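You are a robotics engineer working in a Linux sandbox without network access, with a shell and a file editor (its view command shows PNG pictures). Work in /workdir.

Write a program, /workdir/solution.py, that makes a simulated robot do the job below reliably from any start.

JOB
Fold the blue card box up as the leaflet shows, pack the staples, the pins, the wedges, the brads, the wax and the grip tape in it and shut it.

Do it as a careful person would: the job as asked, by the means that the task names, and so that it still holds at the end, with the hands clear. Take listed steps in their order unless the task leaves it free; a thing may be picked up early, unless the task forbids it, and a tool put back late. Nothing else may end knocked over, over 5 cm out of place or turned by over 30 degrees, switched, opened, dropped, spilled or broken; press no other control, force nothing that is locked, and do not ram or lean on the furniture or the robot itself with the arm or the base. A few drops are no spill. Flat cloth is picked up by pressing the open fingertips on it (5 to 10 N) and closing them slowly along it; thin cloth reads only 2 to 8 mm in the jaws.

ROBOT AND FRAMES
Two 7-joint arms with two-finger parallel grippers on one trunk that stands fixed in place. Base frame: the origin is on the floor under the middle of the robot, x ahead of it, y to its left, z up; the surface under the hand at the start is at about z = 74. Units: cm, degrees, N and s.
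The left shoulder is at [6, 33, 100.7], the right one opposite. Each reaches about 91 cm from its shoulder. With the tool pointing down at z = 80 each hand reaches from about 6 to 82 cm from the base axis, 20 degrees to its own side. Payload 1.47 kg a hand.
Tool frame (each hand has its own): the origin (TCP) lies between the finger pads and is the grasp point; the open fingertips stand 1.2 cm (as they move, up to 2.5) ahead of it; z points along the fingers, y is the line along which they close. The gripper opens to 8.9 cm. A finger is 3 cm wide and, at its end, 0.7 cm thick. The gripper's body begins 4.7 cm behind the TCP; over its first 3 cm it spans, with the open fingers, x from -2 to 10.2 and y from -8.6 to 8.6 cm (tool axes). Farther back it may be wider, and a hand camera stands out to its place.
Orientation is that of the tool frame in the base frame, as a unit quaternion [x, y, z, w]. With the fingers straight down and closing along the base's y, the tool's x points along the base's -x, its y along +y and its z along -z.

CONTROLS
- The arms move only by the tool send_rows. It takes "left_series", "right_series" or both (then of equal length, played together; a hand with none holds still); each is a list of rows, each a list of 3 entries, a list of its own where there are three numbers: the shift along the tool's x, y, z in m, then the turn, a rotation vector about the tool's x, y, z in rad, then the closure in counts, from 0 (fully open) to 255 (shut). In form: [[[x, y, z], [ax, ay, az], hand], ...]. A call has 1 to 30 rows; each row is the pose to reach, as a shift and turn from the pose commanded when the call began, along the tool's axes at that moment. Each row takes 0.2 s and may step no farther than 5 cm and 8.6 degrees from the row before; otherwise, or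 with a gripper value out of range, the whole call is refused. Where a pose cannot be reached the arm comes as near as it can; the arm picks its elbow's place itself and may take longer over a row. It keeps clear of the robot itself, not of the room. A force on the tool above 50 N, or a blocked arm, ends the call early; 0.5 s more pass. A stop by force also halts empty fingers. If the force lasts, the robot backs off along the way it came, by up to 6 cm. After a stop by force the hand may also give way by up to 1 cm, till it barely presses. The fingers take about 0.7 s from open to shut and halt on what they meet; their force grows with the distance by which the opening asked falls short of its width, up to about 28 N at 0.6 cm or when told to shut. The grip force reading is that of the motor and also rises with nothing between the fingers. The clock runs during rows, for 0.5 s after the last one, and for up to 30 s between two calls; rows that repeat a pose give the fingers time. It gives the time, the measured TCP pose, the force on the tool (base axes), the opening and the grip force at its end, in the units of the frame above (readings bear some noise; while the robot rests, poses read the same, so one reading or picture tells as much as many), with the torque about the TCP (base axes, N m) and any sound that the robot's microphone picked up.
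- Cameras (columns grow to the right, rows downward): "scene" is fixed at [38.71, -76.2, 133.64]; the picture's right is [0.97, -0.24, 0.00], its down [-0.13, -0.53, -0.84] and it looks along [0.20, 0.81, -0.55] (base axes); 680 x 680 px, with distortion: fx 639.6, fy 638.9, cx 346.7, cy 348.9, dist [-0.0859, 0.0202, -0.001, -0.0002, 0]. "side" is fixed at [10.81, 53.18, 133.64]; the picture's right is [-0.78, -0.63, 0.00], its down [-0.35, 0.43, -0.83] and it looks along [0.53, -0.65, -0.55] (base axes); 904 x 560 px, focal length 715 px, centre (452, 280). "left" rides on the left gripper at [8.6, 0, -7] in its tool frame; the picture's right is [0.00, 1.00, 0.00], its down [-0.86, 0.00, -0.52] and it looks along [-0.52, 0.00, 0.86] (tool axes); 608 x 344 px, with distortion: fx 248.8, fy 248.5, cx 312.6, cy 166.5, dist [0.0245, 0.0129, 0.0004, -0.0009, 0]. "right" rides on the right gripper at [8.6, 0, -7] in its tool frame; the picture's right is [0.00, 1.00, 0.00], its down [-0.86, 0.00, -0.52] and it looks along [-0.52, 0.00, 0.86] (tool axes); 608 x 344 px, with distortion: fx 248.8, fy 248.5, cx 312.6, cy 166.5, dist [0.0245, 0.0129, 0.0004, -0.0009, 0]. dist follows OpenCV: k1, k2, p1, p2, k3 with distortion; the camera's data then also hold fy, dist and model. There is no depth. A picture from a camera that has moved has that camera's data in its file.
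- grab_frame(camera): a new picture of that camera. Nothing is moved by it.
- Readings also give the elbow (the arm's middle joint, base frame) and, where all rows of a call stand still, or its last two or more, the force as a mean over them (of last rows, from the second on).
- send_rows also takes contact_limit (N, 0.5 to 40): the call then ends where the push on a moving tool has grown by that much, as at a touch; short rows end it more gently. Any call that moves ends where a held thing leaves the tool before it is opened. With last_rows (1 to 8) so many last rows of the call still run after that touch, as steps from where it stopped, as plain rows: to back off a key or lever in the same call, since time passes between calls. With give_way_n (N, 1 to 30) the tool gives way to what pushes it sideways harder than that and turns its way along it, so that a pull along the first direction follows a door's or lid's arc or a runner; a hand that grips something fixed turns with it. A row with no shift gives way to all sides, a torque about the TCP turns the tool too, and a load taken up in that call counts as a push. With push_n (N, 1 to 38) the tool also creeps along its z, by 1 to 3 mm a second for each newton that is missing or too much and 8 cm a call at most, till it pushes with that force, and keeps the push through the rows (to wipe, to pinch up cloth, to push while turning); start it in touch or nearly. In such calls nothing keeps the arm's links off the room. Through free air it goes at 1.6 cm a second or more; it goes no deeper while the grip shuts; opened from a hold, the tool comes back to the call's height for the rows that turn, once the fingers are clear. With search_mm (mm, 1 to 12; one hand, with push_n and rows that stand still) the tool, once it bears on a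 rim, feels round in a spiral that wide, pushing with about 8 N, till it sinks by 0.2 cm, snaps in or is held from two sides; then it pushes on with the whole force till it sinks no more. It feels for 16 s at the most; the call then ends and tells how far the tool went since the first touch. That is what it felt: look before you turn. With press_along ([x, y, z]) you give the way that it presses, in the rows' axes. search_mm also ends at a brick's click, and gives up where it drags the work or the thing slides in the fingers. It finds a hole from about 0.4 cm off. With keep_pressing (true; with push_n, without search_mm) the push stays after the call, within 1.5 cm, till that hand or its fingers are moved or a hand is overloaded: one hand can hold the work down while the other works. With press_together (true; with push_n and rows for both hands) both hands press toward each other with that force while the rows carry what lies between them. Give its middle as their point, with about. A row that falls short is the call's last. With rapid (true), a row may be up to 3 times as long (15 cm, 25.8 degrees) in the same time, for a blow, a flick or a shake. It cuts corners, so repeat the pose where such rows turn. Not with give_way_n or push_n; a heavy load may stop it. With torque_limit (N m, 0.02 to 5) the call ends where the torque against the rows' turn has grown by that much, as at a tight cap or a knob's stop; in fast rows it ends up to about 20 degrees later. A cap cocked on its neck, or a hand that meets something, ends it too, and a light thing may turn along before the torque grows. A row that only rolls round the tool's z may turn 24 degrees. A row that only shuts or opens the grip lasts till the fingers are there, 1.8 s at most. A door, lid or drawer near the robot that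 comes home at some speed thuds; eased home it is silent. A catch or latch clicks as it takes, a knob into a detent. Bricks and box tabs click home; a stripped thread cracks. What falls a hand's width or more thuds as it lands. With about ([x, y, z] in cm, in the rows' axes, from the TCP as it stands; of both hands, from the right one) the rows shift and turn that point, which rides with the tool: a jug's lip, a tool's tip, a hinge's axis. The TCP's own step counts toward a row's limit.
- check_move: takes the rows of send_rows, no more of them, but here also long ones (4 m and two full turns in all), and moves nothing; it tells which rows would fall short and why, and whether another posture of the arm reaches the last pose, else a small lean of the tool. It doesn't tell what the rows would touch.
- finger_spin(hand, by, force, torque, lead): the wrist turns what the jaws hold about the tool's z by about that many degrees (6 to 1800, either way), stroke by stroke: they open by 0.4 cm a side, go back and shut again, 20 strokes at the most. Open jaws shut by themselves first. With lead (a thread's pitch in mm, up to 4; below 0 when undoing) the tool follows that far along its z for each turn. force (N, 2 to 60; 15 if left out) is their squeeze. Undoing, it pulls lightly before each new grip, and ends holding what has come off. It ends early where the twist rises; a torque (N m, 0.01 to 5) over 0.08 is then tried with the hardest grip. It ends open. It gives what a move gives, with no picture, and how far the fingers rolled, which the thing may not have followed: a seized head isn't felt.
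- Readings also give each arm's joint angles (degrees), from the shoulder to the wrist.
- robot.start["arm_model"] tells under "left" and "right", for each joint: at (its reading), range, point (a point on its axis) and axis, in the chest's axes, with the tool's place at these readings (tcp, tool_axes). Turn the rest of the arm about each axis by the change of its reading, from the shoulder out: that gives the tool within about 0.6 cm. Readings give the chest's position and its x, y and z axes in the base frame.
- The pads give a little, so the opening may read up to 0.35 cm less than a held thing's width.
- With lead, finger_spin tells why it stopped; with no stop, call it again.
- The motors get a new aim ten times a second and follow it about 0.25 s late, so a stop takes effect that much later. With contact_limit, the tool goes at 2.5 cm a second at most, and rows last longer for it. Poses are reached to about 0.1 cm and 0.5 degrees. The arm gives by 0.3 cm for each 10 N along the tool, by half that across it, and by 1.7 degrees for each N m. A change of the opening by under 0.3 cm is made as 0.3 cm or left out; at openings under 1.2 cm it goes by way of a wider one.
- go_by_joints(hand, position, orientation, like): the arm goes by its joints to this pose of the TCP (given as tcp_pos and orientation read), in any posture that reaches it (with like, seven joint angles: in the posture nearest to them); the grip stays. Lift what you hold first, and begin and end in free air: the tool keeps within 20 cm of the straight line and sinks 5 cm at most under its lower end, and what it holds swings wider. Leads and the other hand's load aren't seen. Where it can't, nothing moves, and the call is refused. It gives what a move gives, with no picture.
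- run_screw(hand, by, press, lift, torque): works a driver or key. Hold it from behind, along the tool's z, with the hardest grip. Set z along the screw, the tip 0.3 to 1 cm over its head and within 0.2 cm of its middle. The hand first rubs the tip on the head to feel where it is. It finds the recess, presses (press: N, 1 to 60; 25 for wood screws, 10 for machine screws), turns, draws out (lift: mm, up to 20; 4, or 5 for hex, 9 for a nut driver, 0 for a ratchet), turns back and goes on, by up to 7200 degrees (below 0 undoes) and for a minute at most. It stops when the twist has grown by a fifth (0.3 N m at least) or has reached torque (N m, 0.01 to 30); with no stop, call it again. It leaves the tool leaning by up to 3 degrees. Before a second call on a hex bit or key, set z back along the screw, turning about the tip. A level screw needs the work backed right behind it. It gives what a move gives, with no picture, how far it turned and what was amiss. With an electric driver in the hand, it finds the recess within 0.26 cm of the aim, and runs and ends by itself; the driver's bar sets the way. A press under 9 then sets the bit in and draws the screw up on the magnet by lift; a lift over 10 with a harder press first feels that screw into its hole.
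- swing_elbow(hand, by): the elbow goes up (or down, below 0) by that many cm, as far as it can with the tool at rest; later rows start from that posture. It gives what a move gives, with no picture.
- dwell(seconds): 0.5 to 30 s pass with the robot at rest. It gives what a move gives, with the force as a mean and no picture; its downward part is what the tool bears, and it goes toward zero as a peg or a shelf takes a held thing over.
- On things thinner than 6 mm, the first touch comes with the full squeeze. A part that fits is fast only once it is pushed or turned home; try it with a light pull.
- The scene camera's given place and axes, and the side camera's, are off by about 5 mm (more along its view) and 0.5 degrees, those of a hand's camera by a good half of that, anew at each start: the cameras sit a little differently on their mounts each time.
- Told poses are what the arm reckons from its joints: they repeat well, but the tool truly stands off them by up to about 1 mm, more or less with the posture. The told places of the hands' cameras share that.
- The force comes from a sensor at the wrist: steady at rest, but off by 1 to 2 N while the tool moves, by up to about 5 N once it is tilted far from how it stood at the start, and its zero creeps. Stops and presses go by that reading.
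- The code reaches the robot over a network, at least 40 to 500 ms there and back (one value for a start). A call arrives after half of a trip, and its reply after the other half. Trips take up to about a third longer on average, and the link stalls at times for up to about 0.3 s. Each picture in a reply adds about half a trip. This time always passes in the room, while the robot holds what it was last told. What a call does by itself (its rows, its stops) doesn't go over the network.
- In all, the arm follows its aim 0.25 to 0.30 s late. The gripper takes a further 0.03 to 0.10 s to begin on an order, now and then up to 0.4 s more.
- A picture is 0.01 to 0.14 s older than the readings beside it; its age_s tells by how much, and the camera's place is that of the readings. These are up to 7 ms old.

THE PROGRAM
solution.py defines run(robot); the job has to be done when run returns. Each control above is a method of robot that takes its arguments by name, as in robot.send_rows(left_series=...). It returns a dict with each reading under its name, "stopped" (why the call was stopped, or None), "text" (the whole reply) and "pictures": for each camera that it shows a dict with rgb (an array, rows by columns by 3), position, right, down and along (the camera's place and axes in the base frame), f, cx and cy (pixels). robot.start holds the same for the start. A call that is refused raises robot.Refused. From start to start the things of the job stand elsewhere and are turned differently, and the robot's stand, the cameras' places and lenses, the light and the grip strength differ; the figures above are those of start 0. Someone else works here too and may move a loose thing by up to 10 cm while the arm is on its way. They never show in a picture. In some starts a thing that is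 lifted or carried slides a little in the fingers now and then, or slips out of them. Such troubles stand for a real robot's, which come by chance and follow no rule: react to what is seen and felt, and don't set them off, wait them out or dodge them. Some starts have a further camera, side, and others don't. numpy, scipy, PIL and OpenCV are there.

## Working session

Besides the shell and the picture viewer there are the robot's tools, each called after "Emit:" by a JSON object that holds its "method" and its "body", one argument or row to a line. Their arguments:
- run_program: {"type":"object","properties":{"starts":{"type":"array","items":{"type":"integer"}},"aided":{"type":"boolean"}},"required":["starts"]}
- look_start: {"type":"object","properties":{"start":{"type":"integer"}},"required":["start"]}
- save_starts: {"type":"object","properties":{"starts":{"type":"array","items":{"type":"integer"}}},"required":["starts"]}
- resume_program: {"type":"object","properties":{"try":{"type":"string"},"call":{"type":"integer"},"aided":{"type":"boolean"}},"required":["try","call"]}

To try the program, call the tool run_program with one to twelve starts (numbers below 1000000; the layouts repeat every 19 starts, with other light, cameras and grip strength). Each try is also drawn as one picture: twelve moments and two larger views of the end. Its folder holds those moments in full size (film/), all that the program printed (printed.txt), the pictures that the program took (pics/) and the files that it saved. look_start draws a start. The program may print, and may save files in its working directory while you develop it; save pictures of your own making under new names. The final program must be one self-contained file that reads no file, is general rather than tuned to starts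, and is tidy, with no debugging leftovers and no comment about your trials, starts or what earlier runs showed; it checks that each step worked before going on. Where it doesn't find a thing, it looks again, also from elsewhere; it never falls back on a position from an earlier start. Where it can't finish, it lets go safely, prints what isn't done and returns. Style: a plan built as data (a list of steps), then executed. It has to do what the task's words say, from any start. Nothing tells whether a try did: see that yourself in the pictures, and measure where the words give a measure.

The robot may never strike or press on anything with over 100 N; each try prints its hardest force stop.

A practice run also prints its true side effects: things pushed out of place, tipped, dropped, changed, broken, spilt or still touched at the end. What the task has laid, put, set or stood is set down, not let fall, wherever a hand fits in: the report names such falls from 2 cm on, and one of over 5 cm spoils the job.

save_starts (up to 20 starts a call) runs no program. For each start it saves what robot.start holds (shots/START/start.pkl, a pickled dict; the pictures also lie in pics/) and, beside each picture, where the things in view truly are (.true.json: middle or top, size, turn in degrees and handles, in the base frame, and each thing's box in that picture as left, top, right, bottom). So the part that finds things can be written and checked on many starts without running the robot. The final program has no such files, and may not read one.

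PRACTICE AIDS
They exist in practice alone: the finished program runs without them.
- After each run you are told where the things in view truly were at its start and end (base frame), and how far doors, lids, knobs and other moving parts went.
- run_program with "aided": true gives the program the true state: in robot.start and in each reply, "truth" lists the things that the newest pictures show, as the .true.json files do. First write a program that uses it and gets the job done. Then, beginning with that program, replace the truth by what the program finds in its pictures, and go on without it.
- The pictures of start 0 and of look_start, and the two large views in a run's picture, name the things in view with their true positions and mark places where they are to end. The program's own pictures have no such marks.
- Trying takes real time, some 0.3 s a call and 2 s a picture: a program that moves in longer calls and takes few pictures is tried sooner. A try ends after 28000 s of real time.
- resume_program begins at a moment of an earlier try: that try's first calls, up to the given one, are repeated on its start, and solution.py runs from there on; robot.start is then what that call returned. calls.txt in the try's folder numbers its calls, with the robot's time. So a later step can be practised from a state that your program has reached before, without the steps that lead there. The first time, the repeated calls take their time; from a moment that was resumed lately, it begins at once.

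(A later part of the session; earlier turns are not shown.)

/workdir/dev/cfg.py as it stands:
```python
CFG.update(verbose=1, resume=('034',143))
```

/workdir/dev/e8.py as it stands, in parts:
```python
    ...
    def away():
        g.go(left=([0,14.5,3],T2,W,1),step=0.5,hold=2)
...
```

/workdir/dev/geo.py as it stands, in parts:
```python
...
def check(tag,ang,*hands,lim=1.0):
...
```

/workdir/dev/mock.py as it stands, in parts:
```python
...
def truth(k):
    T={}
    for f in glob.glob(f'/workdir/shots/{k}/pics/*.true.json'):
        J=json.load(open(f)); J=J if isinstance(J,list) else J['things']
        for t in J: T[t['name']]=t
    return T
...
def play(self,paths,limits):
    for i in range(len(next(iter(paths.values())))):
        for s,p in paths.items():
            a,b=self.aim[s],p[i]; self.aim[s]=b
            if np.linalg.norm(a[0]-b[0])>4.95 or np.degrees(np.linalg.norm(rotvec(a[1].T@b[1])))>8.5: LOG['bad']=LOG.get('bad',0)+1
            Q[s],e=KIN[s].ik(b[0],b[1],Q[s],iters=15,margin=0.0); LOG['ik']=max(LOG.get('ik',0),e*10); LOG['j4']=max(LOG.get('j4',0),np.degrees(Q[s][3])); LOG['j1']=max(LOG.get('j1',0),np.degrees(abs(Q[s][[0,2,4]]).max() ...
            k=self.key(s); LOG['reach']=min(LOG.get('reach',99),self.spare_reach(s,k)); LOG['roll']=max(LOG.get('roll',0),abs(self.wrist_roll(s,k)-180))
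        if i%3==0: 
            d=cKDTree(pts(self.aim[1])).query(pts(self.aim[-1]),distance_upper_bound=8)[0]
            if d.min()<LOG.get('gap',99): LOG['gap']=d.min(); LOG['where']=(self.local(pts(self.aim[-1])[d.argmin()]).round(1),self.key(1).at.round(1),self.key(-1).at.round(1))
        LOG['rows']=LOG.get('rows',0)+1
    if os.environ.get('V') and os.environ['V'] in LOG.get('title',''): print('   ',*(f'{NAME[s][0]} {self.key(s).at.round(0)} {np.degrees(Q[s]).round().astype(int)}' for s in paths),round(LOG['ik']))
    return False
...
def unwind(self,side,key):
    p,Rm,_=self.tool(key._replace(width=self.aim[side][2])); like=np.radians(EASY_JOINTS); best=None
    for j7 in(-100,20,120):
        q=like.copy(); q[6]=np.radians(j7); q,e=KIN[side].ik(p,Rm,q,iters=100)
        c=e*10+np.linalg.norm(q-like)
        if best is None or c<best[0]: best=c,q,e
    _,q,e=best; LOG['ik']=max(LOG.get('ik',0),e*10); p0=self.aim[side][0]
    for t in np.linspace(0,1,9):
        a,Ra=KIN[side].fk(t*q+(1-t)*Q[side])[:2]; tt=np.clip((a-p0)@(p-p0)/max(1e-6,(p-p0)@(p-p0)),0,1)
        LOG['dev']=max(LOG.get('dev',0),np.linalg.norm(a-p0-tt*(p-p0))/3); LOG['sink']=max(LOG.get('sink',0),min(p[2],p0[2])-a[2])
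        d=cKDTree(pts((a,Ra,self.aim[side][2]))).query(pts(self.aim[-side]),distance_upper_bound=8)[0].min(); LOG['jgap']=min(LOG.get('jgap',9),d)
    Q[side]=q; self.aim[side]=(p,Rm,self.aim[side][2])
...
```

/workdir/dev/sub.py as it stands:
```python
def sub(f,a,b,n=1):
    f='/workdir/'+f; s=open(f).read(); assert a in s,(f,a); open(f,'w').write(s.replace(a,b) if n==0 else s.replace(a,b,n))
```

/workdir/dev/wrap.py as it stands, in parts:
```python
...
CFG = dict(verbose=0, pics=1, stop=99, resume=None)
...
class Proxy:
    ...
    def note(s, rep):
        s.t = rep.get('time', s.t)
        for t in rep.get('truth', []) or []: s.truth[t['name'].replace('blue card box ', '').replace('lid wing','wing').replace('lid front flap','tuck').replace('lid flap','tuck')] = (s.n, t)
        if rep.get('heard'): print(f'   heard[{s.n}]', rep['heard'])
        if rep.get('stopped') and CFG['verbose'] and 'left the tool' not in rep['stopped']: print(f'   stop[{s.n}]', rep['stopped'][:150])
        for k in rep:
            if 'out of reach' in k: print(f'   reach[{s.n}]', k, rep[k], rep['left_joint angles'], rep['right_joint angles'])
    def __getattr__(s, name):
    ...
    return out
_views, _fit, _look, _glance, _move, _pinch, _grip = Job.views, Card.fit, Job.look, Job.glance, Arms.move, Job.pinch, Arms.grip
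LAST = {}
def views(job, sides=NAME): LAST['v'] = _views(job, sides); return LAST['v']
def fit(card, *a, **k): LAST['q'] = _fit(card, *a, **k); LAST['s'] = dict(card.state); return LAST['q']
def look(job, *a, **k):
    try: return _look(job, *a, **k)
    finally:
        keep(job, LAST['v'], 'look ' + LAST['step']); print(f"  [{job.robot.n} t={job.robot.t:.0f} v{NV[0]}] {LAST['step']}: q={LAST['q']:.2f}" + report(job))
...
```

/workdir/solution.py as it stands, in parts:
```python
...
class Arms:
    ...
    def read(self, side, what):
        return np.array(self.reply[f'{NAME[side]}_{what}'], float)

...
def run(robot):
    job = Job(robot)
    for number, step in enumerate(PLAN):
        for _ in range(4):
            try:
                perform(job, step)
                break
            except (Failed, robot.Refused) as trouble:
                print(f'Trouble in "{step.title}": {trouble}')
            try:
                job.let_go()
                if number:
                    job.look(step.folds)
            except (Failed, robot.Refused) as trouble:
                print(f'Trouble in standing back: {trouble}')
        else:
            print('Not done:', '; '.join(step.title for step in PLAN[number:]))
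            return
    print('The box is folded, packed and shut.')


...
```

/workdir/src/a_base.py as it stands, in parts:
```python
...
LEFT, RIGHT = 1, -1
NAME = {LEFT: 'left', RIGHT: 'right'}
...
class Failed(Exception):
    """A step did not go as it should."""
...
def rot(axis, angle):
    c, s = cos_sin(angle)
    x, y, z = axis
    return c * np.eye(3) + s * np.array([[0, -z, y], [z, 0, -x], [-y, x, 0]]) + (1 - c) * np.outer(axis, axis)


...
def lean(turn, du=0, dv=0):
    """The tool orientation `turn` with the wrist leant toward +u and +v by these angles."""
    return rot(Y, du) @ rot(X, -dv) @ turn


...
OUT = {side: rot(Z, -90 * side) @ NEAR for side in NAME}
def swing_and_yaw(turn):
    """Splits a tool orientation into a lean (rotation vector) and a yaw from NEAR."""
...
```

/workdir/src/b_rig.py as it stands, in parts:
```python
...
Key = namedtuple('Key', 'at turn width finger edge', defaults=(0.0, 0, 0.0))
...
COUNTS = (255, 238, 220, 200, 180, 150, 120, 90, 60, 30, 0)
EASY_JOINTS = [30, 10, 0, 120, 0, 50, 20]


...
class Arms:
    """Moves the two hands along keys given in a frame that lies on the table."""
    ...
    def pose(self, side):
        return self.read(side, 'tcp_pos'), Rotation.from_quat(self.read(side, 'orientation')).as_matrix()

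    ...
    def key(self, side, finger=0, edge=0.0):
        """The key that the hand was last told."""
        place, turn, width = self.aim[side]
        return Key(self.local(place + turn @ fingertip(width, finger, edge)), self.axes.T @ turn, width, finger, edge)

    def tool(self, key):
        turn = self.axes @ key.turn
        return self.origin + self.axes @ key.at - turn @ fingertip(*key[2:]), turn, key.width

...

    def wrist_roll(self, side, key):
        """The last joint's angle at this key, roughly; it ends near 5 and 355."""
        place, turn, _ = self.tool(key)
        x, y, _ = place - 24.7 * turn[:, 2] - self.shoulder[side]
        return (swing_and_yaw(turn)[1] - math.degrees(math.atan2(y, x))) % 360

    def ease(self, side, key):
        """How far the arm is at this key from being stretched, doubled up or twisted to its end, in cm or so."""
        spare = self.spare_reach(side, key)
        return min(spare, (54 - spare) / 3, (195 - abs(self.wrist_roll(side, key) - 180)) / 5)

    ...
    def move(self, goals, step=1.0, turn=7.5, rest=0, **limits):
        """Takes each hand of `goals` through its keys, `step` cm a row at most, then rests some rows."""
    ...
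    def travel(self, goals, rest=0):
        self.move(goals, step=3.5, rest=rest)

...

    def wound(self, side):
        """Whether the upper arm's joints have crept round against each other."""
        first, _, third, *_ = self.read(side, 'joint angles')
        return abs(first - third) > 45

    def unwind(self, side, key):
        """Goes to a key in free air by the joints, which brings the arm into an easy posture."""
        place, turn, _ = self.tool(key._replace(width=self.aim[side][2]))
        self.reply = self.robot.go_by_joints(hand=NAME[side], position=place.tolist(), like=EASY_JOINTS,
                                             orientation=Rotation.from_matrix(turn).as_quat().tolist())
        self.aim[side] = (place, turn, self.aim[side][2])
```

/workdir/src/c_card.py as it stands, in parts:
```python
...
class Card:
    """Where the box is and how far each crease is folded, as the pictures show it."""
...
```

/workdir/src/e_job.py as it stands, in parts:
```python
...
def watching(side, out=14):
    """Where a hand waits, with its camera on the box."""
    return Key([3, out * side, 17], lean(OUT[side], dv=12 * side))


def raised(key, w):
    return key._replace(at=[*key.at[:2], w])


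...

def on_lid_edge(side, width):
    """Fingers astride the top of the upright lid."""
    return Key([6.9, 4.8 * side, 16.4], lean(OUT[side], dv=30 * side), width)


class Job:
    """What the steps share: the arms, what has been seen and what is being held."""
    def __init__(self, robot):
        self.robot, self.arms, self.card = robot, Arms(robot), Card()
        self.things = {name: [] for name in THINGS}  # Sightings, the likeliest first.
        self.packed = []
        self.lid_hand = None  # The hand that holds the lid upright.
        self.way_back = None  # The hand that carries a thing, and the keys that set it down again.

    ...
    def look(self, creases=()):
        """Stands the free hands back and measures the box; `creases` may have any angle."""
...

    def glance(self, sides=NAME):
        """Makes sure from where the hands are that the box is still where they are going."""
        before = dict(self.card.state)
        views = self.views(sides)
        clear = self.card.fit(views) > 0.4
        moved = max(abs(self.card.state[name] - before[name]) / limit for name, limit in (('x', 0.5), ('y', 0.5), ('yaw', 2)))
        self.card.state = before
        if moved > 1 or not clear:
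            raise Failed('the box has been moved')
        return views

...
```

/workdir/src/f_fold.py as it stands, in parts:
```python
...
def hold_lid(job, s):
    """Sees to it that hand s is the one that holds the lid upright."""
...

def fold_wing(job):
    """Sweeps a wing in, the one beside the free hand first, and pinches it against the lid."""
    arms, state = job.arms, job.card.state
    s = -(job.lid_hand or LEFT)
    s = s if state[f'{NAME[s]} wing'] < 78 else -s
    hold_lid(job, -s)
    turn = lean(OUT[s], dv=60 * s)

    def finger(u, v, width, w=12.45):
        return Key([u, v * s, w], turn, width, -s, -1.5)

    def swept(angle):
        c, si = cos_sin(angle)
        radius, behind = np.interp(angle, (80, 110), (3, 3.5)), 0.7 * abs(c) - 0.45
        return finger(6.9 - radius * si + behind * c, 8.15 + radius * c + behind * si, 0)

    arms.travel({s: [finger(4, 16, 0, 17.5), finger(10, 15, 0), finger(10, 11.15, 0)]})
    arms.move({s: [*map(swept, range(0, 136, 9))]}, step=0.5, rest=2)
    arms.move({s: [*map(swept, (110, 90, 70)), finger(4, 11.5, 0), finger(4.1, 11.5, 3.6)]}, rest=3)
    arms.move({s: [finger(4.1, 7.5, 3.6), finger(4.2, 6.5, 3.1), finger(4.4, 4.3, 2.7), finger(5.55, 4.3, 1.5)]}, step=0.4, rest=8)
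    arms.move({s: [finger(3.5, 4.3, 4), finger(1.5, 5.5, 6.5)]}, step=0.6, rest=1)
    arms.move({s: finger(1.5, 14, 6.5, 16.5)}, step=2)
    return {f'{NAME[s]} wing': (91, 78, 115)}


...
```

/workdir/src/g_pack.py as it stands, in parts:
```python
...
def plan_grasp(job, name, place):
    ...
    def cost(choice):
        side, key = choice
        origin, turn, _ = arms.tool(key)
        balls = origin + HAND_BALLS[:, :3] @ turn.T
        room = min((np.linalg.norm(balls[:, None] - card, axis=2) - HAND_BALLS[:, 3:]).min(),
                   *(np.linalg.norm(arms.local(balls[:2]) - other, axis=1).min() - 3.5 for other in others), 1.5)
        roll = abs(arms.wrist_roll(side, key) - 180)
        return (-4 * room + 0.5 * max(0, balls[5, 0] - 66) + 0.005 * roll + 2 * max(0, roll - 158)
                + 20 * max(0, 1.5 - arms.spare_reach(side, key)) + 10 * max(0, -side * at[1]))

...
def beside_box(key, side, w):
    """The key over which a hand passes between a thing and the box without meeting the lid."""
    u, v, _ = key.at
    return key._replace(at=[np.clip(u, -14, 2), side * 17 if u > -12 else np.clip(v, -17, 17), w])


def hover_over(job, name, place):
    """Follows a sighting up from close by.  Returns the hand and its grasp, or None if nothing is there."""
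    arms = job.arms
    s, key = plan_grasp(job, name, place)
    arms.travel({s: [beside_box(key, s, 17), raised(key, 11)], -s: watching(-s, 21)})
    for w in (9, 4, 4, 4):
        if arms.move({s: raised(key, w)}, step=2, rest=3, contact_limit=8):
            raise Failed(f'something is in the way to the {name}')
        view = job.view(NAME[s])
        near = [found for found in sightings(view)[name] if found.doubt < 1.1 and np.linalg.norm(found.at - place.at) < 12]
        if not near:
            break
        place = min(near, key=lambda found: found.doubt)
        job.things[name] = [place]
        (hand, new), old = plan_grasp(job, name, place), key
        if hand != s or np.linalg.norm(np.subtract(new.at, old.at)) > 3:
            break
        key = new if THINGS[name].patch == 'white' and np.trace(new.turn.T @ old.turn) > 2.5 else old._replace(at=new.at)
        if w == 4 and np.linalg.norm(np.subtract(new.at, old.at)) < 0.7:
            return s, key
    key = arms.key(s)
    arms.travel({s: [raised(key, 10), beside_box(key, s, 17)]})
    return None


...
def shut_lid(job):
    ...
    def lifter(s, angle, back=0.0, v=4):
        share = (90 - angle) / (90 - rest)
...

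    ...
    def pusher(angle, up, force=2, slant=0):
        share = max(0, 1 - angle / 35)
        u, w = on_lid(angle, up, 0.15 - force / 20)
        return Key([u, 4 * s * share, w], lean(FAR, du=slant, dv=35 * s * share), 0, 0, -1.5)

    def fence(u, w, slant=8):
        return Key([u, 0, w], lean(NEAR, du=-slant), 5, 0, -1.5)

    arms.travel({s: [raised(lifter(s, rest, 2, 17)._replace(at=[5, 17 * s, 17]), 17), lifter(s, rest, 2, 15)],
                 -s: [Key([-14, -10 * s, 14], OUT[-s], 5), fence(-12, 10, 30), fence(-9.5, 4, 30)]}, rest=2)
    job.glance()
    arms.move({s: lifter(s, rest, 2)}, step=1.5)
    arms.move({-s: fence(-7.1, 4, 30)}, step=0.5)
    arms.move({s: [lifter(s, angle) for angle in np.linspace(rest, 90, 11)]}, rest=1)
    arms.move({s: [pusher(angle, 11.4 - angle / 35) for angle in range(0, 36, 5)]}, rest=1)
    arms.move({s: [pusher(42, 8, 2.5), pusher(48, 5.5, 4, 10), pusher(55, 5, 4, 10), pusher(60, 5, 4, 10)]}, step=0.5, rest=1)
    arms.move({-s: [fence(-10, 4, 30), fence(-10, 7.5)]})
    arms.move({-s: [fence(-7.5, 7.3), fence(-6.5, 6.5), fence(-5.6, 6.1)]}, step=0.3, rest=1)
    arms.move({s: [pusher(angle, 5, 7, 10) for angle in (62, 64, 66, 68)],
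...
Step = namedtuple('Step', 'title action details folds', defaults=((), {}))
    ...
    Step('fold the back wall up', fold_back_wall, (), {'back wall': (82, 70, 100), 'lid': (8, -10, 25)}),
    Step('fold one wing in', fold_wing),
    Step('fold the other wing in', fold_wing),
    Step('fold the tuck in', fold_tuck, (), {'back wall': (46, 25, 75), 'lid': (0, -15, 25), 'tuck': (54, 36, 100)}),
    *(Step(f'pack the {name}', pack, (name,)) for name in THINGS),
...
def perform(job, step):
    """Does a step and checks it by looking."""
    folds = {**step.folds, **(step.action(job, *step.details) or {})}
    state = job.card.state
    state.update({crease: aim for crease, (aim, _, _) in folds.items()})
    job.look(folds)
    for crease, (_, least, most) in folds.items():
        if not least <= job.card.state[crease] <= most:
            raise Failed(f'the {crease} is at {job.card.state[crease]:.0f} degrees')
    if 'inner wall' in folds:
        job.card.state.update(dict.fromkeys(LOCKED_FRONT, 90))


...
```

View /tmp/m.png

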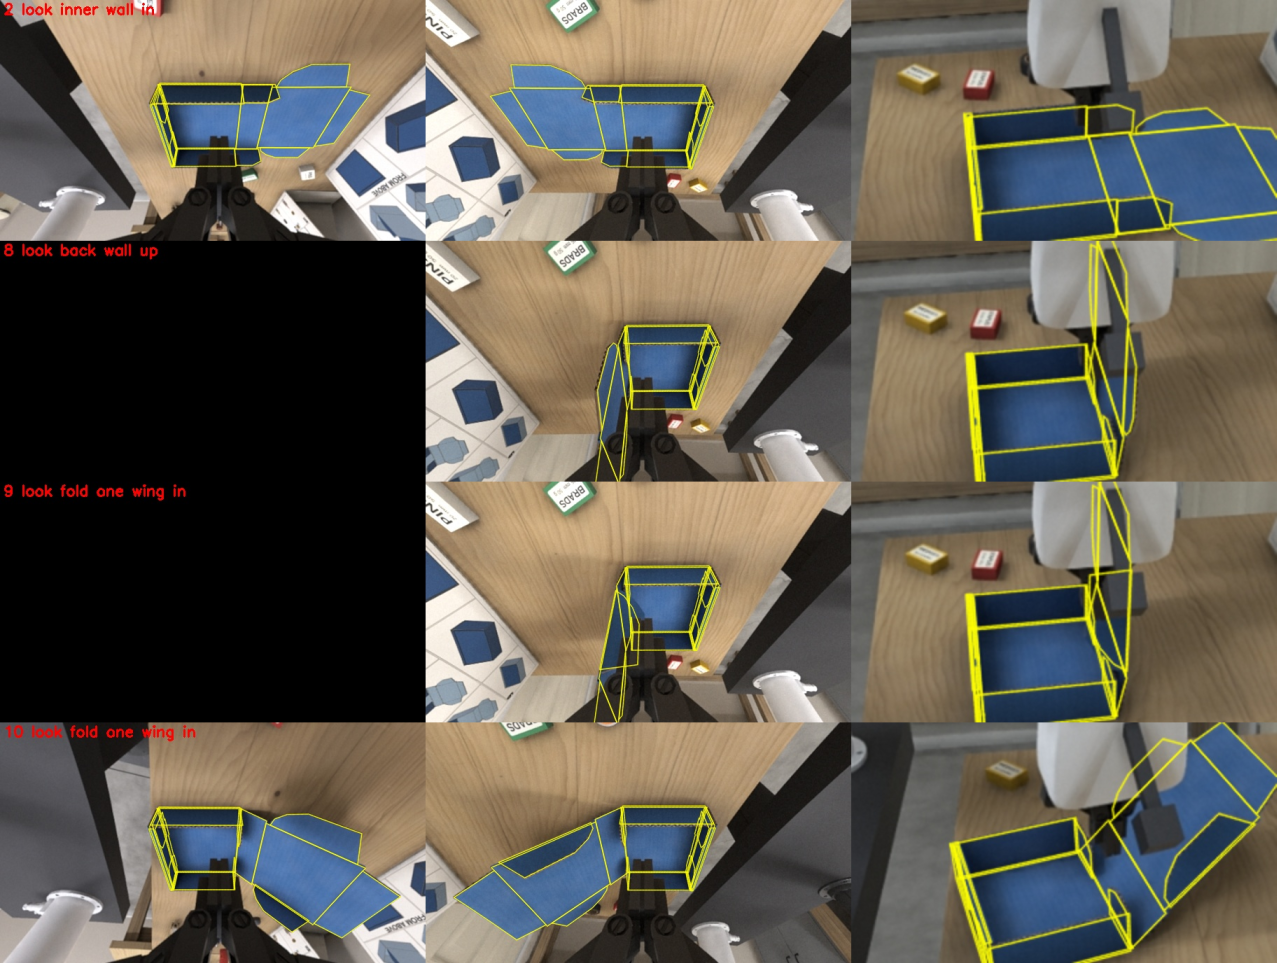

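```bash
cd /workdir; ls runs/038_start17/film runs/038_start17/pics | head -120 | tr '\n' ' '; sed -n 120,150p runs/038_start17/calls.txt | tr '\n' ';'
```

```text
runs/038_start17/film: 00_295s.png 01_308s.png 02_345s.png 03_371s.png 04_404s.png 05_430s.png 06_475s.png 07_516s.png 08_552s.png 09_590s.png 10_610s.png 11_621s.png  runs/038_start17/pics: 175_scene.json 175_scene.png 179_left.json 179_left.png 180_right.json 180_right.png 181_scene.json 181_scene.png 211_left.json 211_left.png 212_right.json 212_right.png 213_scene.json 213_scene.png 217_left.json 217_left.png 218_right.json 218_right.png 219_scene.json 219_scene.png 235_left.json 235_left.png 236_right.json 236_right.png 237_scene.json 237_scene.png 241_left.json 241_left.png 242_right.json 242_right.png 243_scene.json 243_scene.png 261_left.json 261_left.png 262_right.json 262_right.png 263_scene.json 263_scene.png 266_left.json 266_left.png 267_right.json 267_right.png 268_scene.json 268_scene.png 287_right.json 287_right.png 288_scene.json 288_scene.png 303_right.json 303_right.png 304_scene.json 304_scene.png 316_left.json 316_left.png 317_right.json 317_right.png 318_scene.json 318_scene.png 328_left.json 328_left.png 329_right.json 329_right.png 330_scene.json 330_scene.png 337_left.json 337_left.png 338_right.json 338_right.png 339_scene.json 339_scene.png 346_left.json 346_left.png 347_right.json 347_right.png 348_scene.json 348_scene.png 355_left.json 355_left.png 356_right.json 356_right.png 357_scene.json 357_scene.png 120 249.1 s send_rows;121 250.8 s send_rows;122 252.3 s send_rows;123 253.8 s send_rows;124 255.3 s send_rows;125 256.8 s send_rows;126 258.3 s send_rows;127 259.8 s send_rows;128 261.3 s send_rows;129 263.2 s send_rows;130 267.1 s send_rows;131 272.6 s send_rows;132 279.8 s send_rows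;133 281.1 s send_rows;134 282.7 s send_rows;135 283.8 s send_rows;136 287.5 s send_rows;137 288.7 s send_rows;138 289.6 s send_rows;139 291.1 s send_rows;140 294.8 s send_rows;141 294.9 s grab_frame;142 295.2 s grab_frame;143 295.5 s grab_frame;144 297.9 s go_by_joints;145 301.4 s go_by_joints;146 307.8 s send_rows;147 308.0 s grab_frame;148 308.2 s grab_frame;149 308.5 s grab_frame;150 310.6 s send_rows;
```

```bash
cd /workdir; python3 - <<'EOF'
exec(open('/workdir/dev/sub.py').read())
sub('dev/wrap.py',"""        if rep.get('heard')""","""        b = s.truth.get('blue card box')
        if b and b[0] == s.n:
            b = np.array([*b[1]['centre'], b[1]['yaw'] / 5])
            if 'box' in s.__dict__ and np.abs(b - s.box).max() > CFG.get('moved', 1.2): print(f'   BOX MOVED [{s.n}] t={s.t}', (b - s.box) * [1, 1, 1, 5])
            s.box = b
        if rep.get('heard')""")
sub('dev/wrap.py',"""if 'out of reach' in k: print""","""if 'out of reach' in k and rep[k] != 'row 1': print""")
EOF
dev/b "verbose=2, resume=('038',250), stop=11"; sed -i 's/for _ in range(4):\n            try/X/' solution.py; python3 - <<'EOF'
s=open('/workdir/solution.py').read(); s=s.replace("        for _ in range(4):\n            try:","        for _ in range(1):\n            try:"); open('/workdir/solution.py','w').write(s)
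EOF
```

```text
(no output)
```

Emit:
{"method": "resume_program", "body": {
  "try": "038_start17",
  "call": 250,
  "aided": true
}}

```text
start 17: the program ran to its end; ended at 599 s after 49 calls; force stops 0; side effects: none; picture: runs/039_start17/film.png
truly, at the start (base frame, cm): blue card box middle [43.6, 0.2, 74.1], turned -88.0 degrees; staples middle [39.2, 21.8, 74.9], turned -104.0 degrees; blue card box inside top [43.8, 0.2, 74.3], turned -88.0 degrees; pins middle [71.4, -16.6, 74.9], turned -67.0 degrees; wedges middle [31.6, 24.2, 74.9], turned -45.0 degrees; brads middle [56.2, -18.8, 74.9], turned 31.0 degrees; wax middle [47.7, -22.3, 74.9], turned -1.0 degrees; grip tape middle [46.8, 25.9, 74.9], turned -151.0 degrees; blue card box left back ear middle [52.5, 11.5, 74.1], turned to 0.0 degrees (shut 90.0, open 0.0); blue card box left lid wing middle [61.7, 10.8, 74.1], turned to 0.0 degrees (shut 90.0, open 0.0); blue card box right side middle [44.0, -10.9, 74.1], turned to 0.0 degrees (shut 90.0, open 0.0); blue card box left side middle [43.3, 11.3, 74.1], turned to 0.0 degrees (shut 90.0, open 0.0); blue card box right front ear middle [34.5, -11.2, 74.1], turned to -0.0 degrees (shut 90.0, open 0.0); blue card box right back ear middle [53.2, -10.6, 74.1], turned to 0.0 degrees (shut 90.0, open 0.0); blue card box lid middle [61.7, 0.8, 74.1], turned to -0.0 degrees (shut 90.0, open 0.0); blue card box back wall middle [52.9, 0.5, 74.1], turned to -0.0 degrees (shut 90.0, open 0.0)
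truly, at the end (base frame, cm): blue card box middle [36.0, -2.5, 74.1], turned -76.0 degrees; staples middle [39.2, 21.8, 74.9], turned -104.0 degrees; blue card box inside top [36.1, -2.4, 74.3], turned -76.0 degrees; pins middle [71.4, -16.6, 74.9], turned -67.0 degrees; wedges middle [31.6, 24.2, 74.9], turned -45.0 degrees; brads middle [56.2, -18.8, 74.9], turned 31.0 degrees; wax middle [47.7, -22.3, 74.9], turned -1.0 degrees; grip tape middle [46.8, 25.9, 74.9], turned -151.0 degrees; blue card box right lid wing middle [51.9, -6.8, 83.0], turned to 91.2 degrees (shut 90.0, open 0.0); blue card box left lid wing middle [48.6, 11.1, 81.7], turned to 1.3 degrees (shut 90.0, open 0.0); blue card box right side middle [38.1, -10.9, 76.6], turned to 89.7 degrees (shut 90.0, open 0.0); blue card box left side middle [33.8, 5.9, 76.6], turned to 89.0 degrees (shut 90.0, open 0.0); blue card box right back ear middle [43.8, -6.6, 76.6], turned to 90.0 degrees (shut 90.0, open 0.0); blue card box left back ear middle [40.9, 5.0, 76.6], turned to 88.3 degrees (shut 90.0, open 0.0); blue card box right front ear middle [31.0, -9.7, 76.6], turned to 89.6 degrees (shut 90.0, open 0.0); blue card box left front ear middle [28.1, 1.5, 76.6], turned to 89.6 degrees (shut 90.0, open 0.0)
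truly, parts that move: blue card box left back ear turns from 90 (shut) to 0 (open) degrees: 0 at the start, 0 to 160.7 on the way, 88.3 at the end; blue card box left lid wing turns from 90 (shut) to 0 (open) degrees: 0 at the start, 0 to 5.1 on the way, 1.3 at the end; blue card box right side turns from 90 (shut) to 0 (open) degrees: 0 at the start, 0 to 89.9 on the way, 89.7 at the end; blue card box left side turns from 90 (shut) to 0 (open) degrees: 0 at the start, 0 to 89.2 on the way, 89 at the end; blue card box right front ear turns from 90 (shut) to 0 (open) degrees: -0 at the start, -0 to 104.4 on the way, 89.6 at the end; blue card box right back ear turns from 90 (shut) to 0 (open) degrees: 0 at the start, 0 to 158.3 on the way, 90 at the end; blue card box lid turns from 90 (shut) to 0 (open) degrees: -0 at the start, -0.2 to 9.1 on the way, 0.3 at the end; blue card box back wall turns from 90 (shut) to 0 (open) degrees: -0 at the start, -0 to 83.6 on the way, 40.8 at the end
F[ 1. -1.  1.] w3.60
    #256 fold_wing:900 r [ 6.3  -4.98 11.18] d[0.   0.07 0.02] F[-0.  2.  1.] w1.48
    #257 fold_wing:901 r [ 4.7  -6.25 11.13] d[-0.05  0.   -0.02] F[ 1. -1.  1.] w6.48
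    #258 fold_wing:902 r [  4.73 -14.77  15.17] d[-0.02 -0.02 -0.03] F[ 1. -0.  1.] w6.48
    #259 look:577 r [  2.97 -14.02  17.04] d[-0.03 -0.02  0.04] F[ 0. -1.  1.] w0.00
    #260 look:581 r [ -0.04 -22.06  38.04] d[-0.04 -0.06  0.04] F[ 0. -0.  1.] w0.00
    #263 look:584 r [  2.97 -14.    17.01] d[-0.03  0.    0.01] F[ 1. -0.  0.] w0.00
  [265 t=551 v1] fold one wing in: q=0.76 err(-0.2,0.3,0) bw=78/82 lid=11/8 lbe=89/89 rbe=90/90 rw=122/91
Trouble in "fold one wing in": the right wing is at 122 degrees
   BOX MOVED [266] t=553.6 [-7.8 -2.8 -0.1 12. ]
    #266 let_go:655 l [ 6.9   4.8  16.41] d[0.   0.   0.01] F[ 0.  0. -0.] w4.00
    #267 let_go:659 l [ 6.88  8.29 22.47] d[-0.02 -0.01  0.  ] F[-0.  0. -0.] w4.00
    #268 look:577 l [ 3.05 13.99 17.02] d[ 0.05 -0.01  0.02] F[-0.  0. -0.] w0.00 r [  2.98 -14.02  17.02] d[-0.02 -0.02  0.02] F[ 0. -0.  1.] w0.00
    #269 look:581 l [ 0.   21.98 37.94] d[ 0.   -0.02 -0.06] F[ 0.  0. -0.] w0.00
    #272 look:584 l [ 3.01 13.96 17.  ] d[ 0.01 -0.04 -0.  ] F[ 0.  0. -0.] w0.00
    #273 look:581 r [  0.   -22.    37.94] d[ 0.    0.   -0.06] F[ 0. -0.  0.] w0.00
    #276 look:584 r [  2.93 -13.99  17.01] d[-0.07  0.01  0.01] F[ 1. -0.  0.] w0.00
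    #280 look:577 l [ 2.99 13.97 17.01] d[-0.01 -0.03  0.01] F[-0.  0. -0.] w0.00 r [  3.03 -13.99  17.01] d[0.03 0.01 0.01] F[ 0. -0.  1.] w0.00
    #281 look:581 l [-0.02 21.99 37.97] d[-0.02 -0.01 -0.03] F[ 0.  0. -1.] w0.00
    #284 look:584 l [ 2.99 13.99 17.02] d[-0.01 -0.01  0.02] F[ 0.  0. -0.] w0.00
    #285 look:581 r [ -0.01 -22.08  37.94] d[-0.01 -0.08 -0.06] F[ 0. -0.  0.] w0.00
    #288 look:584 r [  2.93 -13.99  17.04] d[-0.07  0.01  0.04] F[ 1. -0.  1.] w0.00
    #292 look:577 l [ 2.97 17.02 23.04] d[-0.03  0.02  0.04] F[ 0.  0. -0.] w0.00 r [  3.05 -17.02  22.98] d[ 0.05 -0.02 -0.02] F[ 0. -0.  1.] w0.00
    #293 look:581 l [ 0.03 21.97 37.99] d[ 0.03 -0.03 -0.01] F[-0.  0. -0.] w0.00
    #296 look:584 l [ 3.   17.05 22.98] d[ 0.    0.05 -0.02] F[ 0. -0. -1.] w0.00
  [299 t=598 v2] fold one wing in: q=0.90 err(-0.0,0.2,-0) bw=43 lbe=89/88 rbe=92/90 rw=93/91
Not done: fold one wing in; fold the other wing in; fold the tuck in; pack the staples; pack the pins; pack the wedges; pack the brads; pack the wax; pack the grip tape; shut the lid
calls 299 sim 598 real 93
```

```bash
cd /workdir; python3 - <<'EOF'
exec(open('/workdir/dev/sub.py').read())
sub('src/b_rig.py','''EASY_JOINTS = [30, 10, 0, 120, 0, 50, 20]
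''','')
sub('src/b_rig.py','''    def wrist_roll(self, side, key):
        """The last joint's angle at this key, roughly; it ends near 5 and 355."""
        place, turn, _ = self.tool(key)
        x, y, _ = place - 24.7 * turn[:, 2] - self.shoulder[side]
        return (swing_and_yaw(turn)[1] - math.degrees(math.atan2(y, x))) % 360
''','''    def bearing(self, side, key):
        """The direction from the shoulder to the wrist at this key."""
        place, turn, _ = self.tool(key)
        x, y, _ = place - 24.7 * turn[:, 2] - self.shoulder[side]
        return math.degrees(math.atan2(y, x))

    def wrist_roll(self, side, key):
        """The last joint's angle at this key, roughly; it ends near 175 either way."""
        return (swing_and_yaw(self.axes @ key.turn)[1] - self.bearing(side, key)) % 360 - 180
''')
sub('src/b_rig.py','abs(self.wrist_roll(side, key) - 180)','abs(self.wrist_roll(side, key))')
sub('src/g_pack.py','abs(arms.wrist_roll(side, key) - 180)','abs(arms.wrist_roll(side, key))')
sub('dev/mock.py','abs(self.wrist_roll(s,k)-180)','abs(self.wrist_roll(s,k))')
s=open('/workdir/src/b_rig.py').read()
s=s[:s.index('    def wound(')]+'''    def wound(self, side):
        """Whether the upper arm's joints have crept far round against each other."""
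        first, _, third, *_ = self.read(side, 'joint angles')
        return abs(first + side * self.bearing(side, self.key(side)) - third) > 130

    def unwind(self, side, key):
        """Goes to a key in free air, if it can by the joints, which brings the elbow up again."""
        place, turn, width = self.tool(key._replace(width=self.aim[side][2]))
        posture = [-side * self.bearing(side, key), 0, 0, 125, 0, 50, side * self.wrist_roll(side, key)]
        try:
            self.reply = self.robot.go_by_joints(hand=NAME[side], position=place.tolist(), like=posture,
                                                 orientation=Rotation.from_matrix(turn).as_quat().tolist())
        except self.robot.Refused:
            return self.travel({side: key})
        self.aim[side] = (*self.pose(side), width) if self.reply['stopped'] else (place, turn, width)
        if self.reply['stopped']:
            raise Failed(self.reply['stopped'])
'''
open('/workdir/src/b_rig.py','w').write(s)
sub('dev/mock.py','''like=np.radians(EASY_JOINTS); best=None
    for j7 in(-100,20,120):
        q=like.copy(); q[6]=np.radians(j7); q,e''','''like=np.radians([-side * self.bearing(side, key), 0, 0, 125, 0, 50, side * self.wrist_roll(side, key)]); best=None
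    for j7 in(0,):
        q=like.copy(); q,e''')

# lid handling
sub('src/e_job.py','''def on_lid_edge(side, width):
    """Fingers astride the top of the upright lid."""
    return Key([6.9, 4.8 * side, 16.4], lean(OUT[side], dv=30 * side), width)
''','''def on_lid_edge(side, width, angle=90):
    """Fingers astride the top of the lid, which stands at this angle to the table."""
    swing = rot(Y, 90 - angle)
    return Key([6.9, 0, 0.15] + swing @ [0, 4.8 * side, 16.25], swing @ lean(OUT[side], dv=30 * side), width)
''')
sub('src/e_job.py','''        self.lid_hand = None
        for side in sorted''','''        if self.lid_hand:
            # Let go of upright, the lid would spring back and shove the light tray away.
            side, self.lid_hand = self.lid_hand, None
            if arms.aim[side][2] < 0.5 and np.linalg.norm(arms.key(side).at - on_lid_edge(side, 0).at) < 1:
                arms.move({side: [on_lid_edge(side, 0, angle) for angle in range(85, 54, -5)]})
            self.card.state.update({'back wall': 43, 'lid': 0})
        for side in sorted''')
s=open('/workdir/src/f_fold.py').read()
a=s.index('def fold_wing(job)'); b=s.index('    turn = lean(OUT[s], dv=60 * s)')
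s=s[:a]+'''def fold_wing(job, s):
    """Sweeps a wing in and pinches it against the lid, which the other hand holds."""
    arms = job.arms
    hold_lid(job, -s)
'''+s[b:]
s=s.replace("""    return {f'{NAME[s]} wing': (91, 78, 115)}
""","""

def fold_wings(job):
    \"\"\"Folds the wing beside the free hand, then the other one.\"\"\"
    first = -(job.lid_hand or LEFT)
    for s in (first, -first):
        wing = f'{NAME[s]} wing'
        if job.card.state[wing] < 70:
            fold_wing(job, s)
            job.check({wing: (91, 70, 180)})
""")
open('/workdir/src/f_fold.py','w').write(s)
sub('src/e_job.py','''    def glance(self''','''    def check(self, folds):
        """Looks whether creases are as `folds` says: their likely angle, and the least and most that will do."""
        self.card.state.update({crease: likely for crease, (likely, _, _) in folds.items()})
        self.look(folds)
        for crease, (_, least, most) in folds.items():
            if not least <= self.card.state[crease] <= most:
                raise Failed(f'the {crease} is at {self.card.state[crease]:.0f} degrees')

    def glance(self''')
sub('src/g_pack.py','''    Step('fold one wing in', fold_wing),
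    Step('fold the other wing in', fold_wing),
''','''    Step('fold the wings in', fold_wings),
''')
sub('src/g_pack.py','''    folds = {**step.folds, **(step.action(job, *step.details) or {})}
    state = job.card.state
    state.update({crease: aim for crease, (aim, _, _) in folds.items()})
    job.look(folds)
    for crease, (_, least, most) in folds.items():
        if not least <= job.card.state[crease] <= most:
            raise Failed(f'the {crease} is at {job.card.state[crease]:.0f} degrees')
    if 'inner wall' in folds:
''','''    step.action(job, *step.details)
    job.check(step.folds)
    if 'inner wall' in step.folds:
''')
sub('dev/wrap.py',"Job.views, Card.fit","""_unwind = Arms.unwind
def unwind(arms, side, key):
    _unwind(arms, side, key)
    if CFG['verbose'] > 1: print('    unwind', NAME[side], arms.read(side, 'joint angles').round())
Arms.unwind = unwind
Job.views, Card.fit""")
EOF
dev/m;  dev/b "verbose=2, resume=('038',250)"
```

```text
0 2406 
1 2434 wedges:reach=2
2 2443 
3 2404 front wall up:reach=1,j1=175,dev=11 | left back ear in:reach=1 | wings in:reach=1 | tuck in:reach=2
4 2416 
5 2465 
6 2432 tuck in:ik=3,j1=175,dev=7,sink=20 | lid:j1=174,dev=7,sink=20
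7 2428 
8 2430 wax:j1=170 | lid:j1=166
9 2435 lid:dev=6,sink=18
10 2437 lid:dev=6,sink=17
11 2404 wings in:j4=181,j2=82 | tuck in:j1=175,dev=8,sink=24
12 2397 wedges:reach=1
13 2361 right front ear in:reach=2
14 2401 wings in:reach=2
15 2379 lid:j4=180
16 2408 
fold the left side up (array([-1.6,  0.9,  6.5]), array([0. , 4.1, 4. ]), array([-0. ,  0.5, -0.9]))
fold the right side up (array([ 0.7, -1.3,  6.4]), array([ 0. , -0.5, -0.9]), array([-0. , -4.1,  4. ]))
17 2431 left side up:gap=1 | right side up:gap=1 | inner wall in:gap=2 | lid:j1=173,dev=5,sink=13
18 2461 left front ear in:j4=176 | tuck in:dev=6,sink=19 | grip tape:j4=180 | lid:j1=166,dev=7,sink=19
```

Emit:
{"method": "resume_program", "body": {
  "try": "038_start17",
  "call": 250,
  "aided": true
}}

```text
start 17: the program crashed; ended at 516 s after 0 calls; force stops 0; side effects: spares box lid is still touched; spares box flap is still touched; picture: runs/040_start17/film.png
truly, at the start (base frame, cm): blue card box middle [43.6, 0.2, 74.1], turned -88.0 degrees; staples middle [39.2, 21.8, 74.9], turned -104.0 degrees; blue card box inside top [43.8, 0.2, 74.3], turned -88.0 degrees; pins middle [71.4, -16.6, 74.9], turned -67.0 degrees; wedges middle [31.6, 24.2, 74.9], turned -45.0 degrees; brads middle [56.2, -18.8, 74.9], turned 31.0 degrees; wax middle [47.7, -22.3, 74.9], turned -1.0 degrees; grip tape middle [46.8, 25.9, 74.9], turned -151.0 degrees; blue card box left back ear middle [52.5, 11.5, 74.1], turned to 0.0 degrees (shut 90.0, open 0.0); blue card box left lid wing middle [61.7, 10.8, 74.1], turned to 0.0 degrees (shut 90.0, open 0.0); blue card box right side middle [44.0, -10.9, 74.1], turned to 0.0 degrees (shut 90.0, open 0.0); blue card box left side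 middle [43.3, 11.3, 74.1], turned to 0.0 degrees (shut 90.0, open 0.0); blue card box right front ear middle [34.5, -11.2, 74.1], turned to -0.0 degrees (shut 90.0, open 0.0); blue card box right back ear middle [53.2, -10.6, 74.1], turned to 0.0 degrees (shut 90.0, open 0.0); blue card box lid middle [61.7, 0.8, 74.1], turned to -0.0 degrees (shut 90.0, open 0.0); blue card box back wall middle [52.9, 0.5, 74.1], turned to -0.0 degrees (shut 90.0, open 0.0)
truly, at the end (base frame, cm): blue card box middle [44.0, 0.2, 74.2], turned -89.0 degrees; staples middle [39.2, 21.8, 74.9], turned -104.0 degrees; blue card box inside top [44.2, 0.2, 74.3], turned -89.0 degrees; pins middle [71.4, -16.6, 74.9], turned -67.0 degrees; wedges middle [31.6, 24.2, 74.9], turned -45.0 degrees; brads middle [56.2, -18.8, 74.9], turned 31.0 degrees; wax middle [47.7, -22.3, 74.9], turned -1.0 degrees; grip tape middle [46.8, 25.9, 74.9], turned -151.0 degrees; blue card box lid flap middle [51.6, 0.3, 93.8], turned to 0.2 degrees (shut 90.0, open 0.0); blue card box left lid wing middle [51.3, 10.3, 85.7], turned to 1.4 degrees (shut 90.0, open 0.0); blue card box lid middle [51.5, 0.3, 85.4], turned to 6.1 degrees (shut 90.0, open 0.0); blue card box right lid wing middle [51.7, -9.7, 85.7], turned to 0.1 degrees (shut 90.0, open 0.0); blue card box left back ear middle [50.5, 6.3, 76.7], turned to 89.1 degrees (shut 90.0, open 0.0); blue card box back wall middle [51.2, 0.3, 76.6], turned to 83.2 degrees (shut 90.0, open 0.0); blue card box left side middle [43.9, 8.9, 76.6], turned to 89.1 degrees (shut 90.0, open 0.0); blue card box right side middle [44.1, -8.5, 76.6], turned to 89.8 degrees (shut 90.0, open 0.0)
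truly, parts that move: blue card box left back ear turns from 90 (shut) to 0 (open) degrees: 0 at the start, 0 to 89.1 on the way, 89.1 at the end; blue card box left lid wing turns from 90 (shut) to 0 (open) degrees: 0 at the start, 0 to 1.4 on the way, 1.4 at the end; blue card box right side turns from 90 (shut) to 0 (open) degrees: 0 at the start, 0 to 89.8 on the way, 89.8 at the end; blue card box left side turns from 90 (shut) to 0 (open) degrees: 0 at the start, 0 to 89.1 on the way, 89.1 at the end; blue card box right front ear turns from 90 (shut) to 0 (open) degrees: -0 at the start, -0 to -0 on the way, -0 at the end; blue card box right back ear turns from 90 (shut) to 0 (open) degrees: 0 at the start, 0 to 0 on the way, 0 at the end; blue card box lid turns from 90 (shut) to 0 (open) degrees: -0 at the start, -0 to 6.1 on the way, 6.1 at the end; blue card box back wall turns from 90 (shut) to 0 (open) degrees: -0 at the start, -0 to 83.2 on the way, 83.2 at the end
Traceback (most recent call last):
  File "solution.py", line 1235, in <module>
    _views, _fit, _look, _glance, _move, _pinch, _grip = _unwind = Arms.unwind
    ^^^^^^^^^^^^^^^^^^^^^^^^^^^^^^^^^^^^^^^^^^^^^^^^^^
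TypeError: cannot unpack non-iterable function object
```

```bash
cd /workdir; python3 - <<'EOF'
exec(open('/workdir/dev/sub.py').read())
sub('dev/wrap.py',"""_glance, _move, _pinch, _grip = _unwind = Arms.unwind
def unwind(arms, side, key):
    _unwind(arms, side, key)
    if CFG['verbose'] > 1: print('    unwind', NAME[side], arms.read(side, 'joint angles').round())
Arms.unwind = unwind
Job.views""","""_glance, _move, _pinch, _grip = Job.views""")
sub('dev/wrap.py',"LAST = {}","""LAST = {}
_unwind = Arms.unwind
def unwind(arms, side, key):
    _unwind(arms, side, key)
    if CFG['verbose'] > 1: print('    unwind', NAME[side], arms.read(side, 'joint angles').round())
Arms.unwind = unwind""")
sub('src/g_pack.py',"""    arms.travel({s: [beside_box(key, s, 17), raised(key, 11)], -s: watching(-s, 21)})
""","""    arms.travel({-s: watching(-s, 21)})
    arms.unwind(s, beside_box(key, s, 17))
    arms.travel({s: raised(key, 11)._replace(width=key.width)})
""")
sub('src/g_pack.py',"raised(key, 11)._replace(width=key.width)","raised(key, 11)")
sub('src/g_pack.py',"""    arms.travel({s: [raised(lifter(s, rest, 2, 17)._replace(at=[5, 17 * s, 17]), 17), lifter(s, rest, 2, 15)],
                 -s: [Key([-14, -10 * s, 14], OUT[-s], 5), fence(-12, 10, 30), fence(-9.5, 4, 30)]}, rest=2)
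""","""    arms.unwind(s, lifter(s, rest)._replace(at=[8, 15 * s, 17]))
    arms.unwind(-s, fence(-11, 14, 30))
    arms.travel({s: lifter(s, rest, 2, 15), -s: fence(-9.5, 4, 30)}, rest=2)
""")
EOF
dev/m;  dev/b "verbose=2, resume=('038',250)"
```

```text
0 2279 
1 2332 wedges:reach=2
2 2317 
3 2282 front wall up:reach=1,j1=175,dev=11 | left back ear in:reach=1 | wings in:reach=1 | tuck in:reach=2
4 2289 
5 2331 
6 2291 tuck in:ik=3,j1=175,dev=7,sink=20
7 2292 
8 2286 
9 2313 
10 2297 
11 2313 wings in:j4=181,j2=82 | tuck in:j1=175,dev=8,sink=24
12 2290 wedges:reach=1
13 2270 right front ear in:reach=2
14 2297 wings in:reach=2 | lid:dev=9
15 2281 
16 2287 
fold the left side up (array([-1.6,  0.9,  6.5]), array([0. , 4.1, 4. ]), array([-0. ,  0.5, -0.9]))
fold the right side up (array([ 0.7, -1.3,  6.4]), array([ 0. , -0.5, -0.9]), array([-0. , -4.1,  4. ]))
17 2271 left side up:gap=1 | right side up:gap=1 | inner wall in:gap=2
18 2322 left front ear in:j4=176 | tuck in:dev=6,sink=19 | grip tape:j4=181
```

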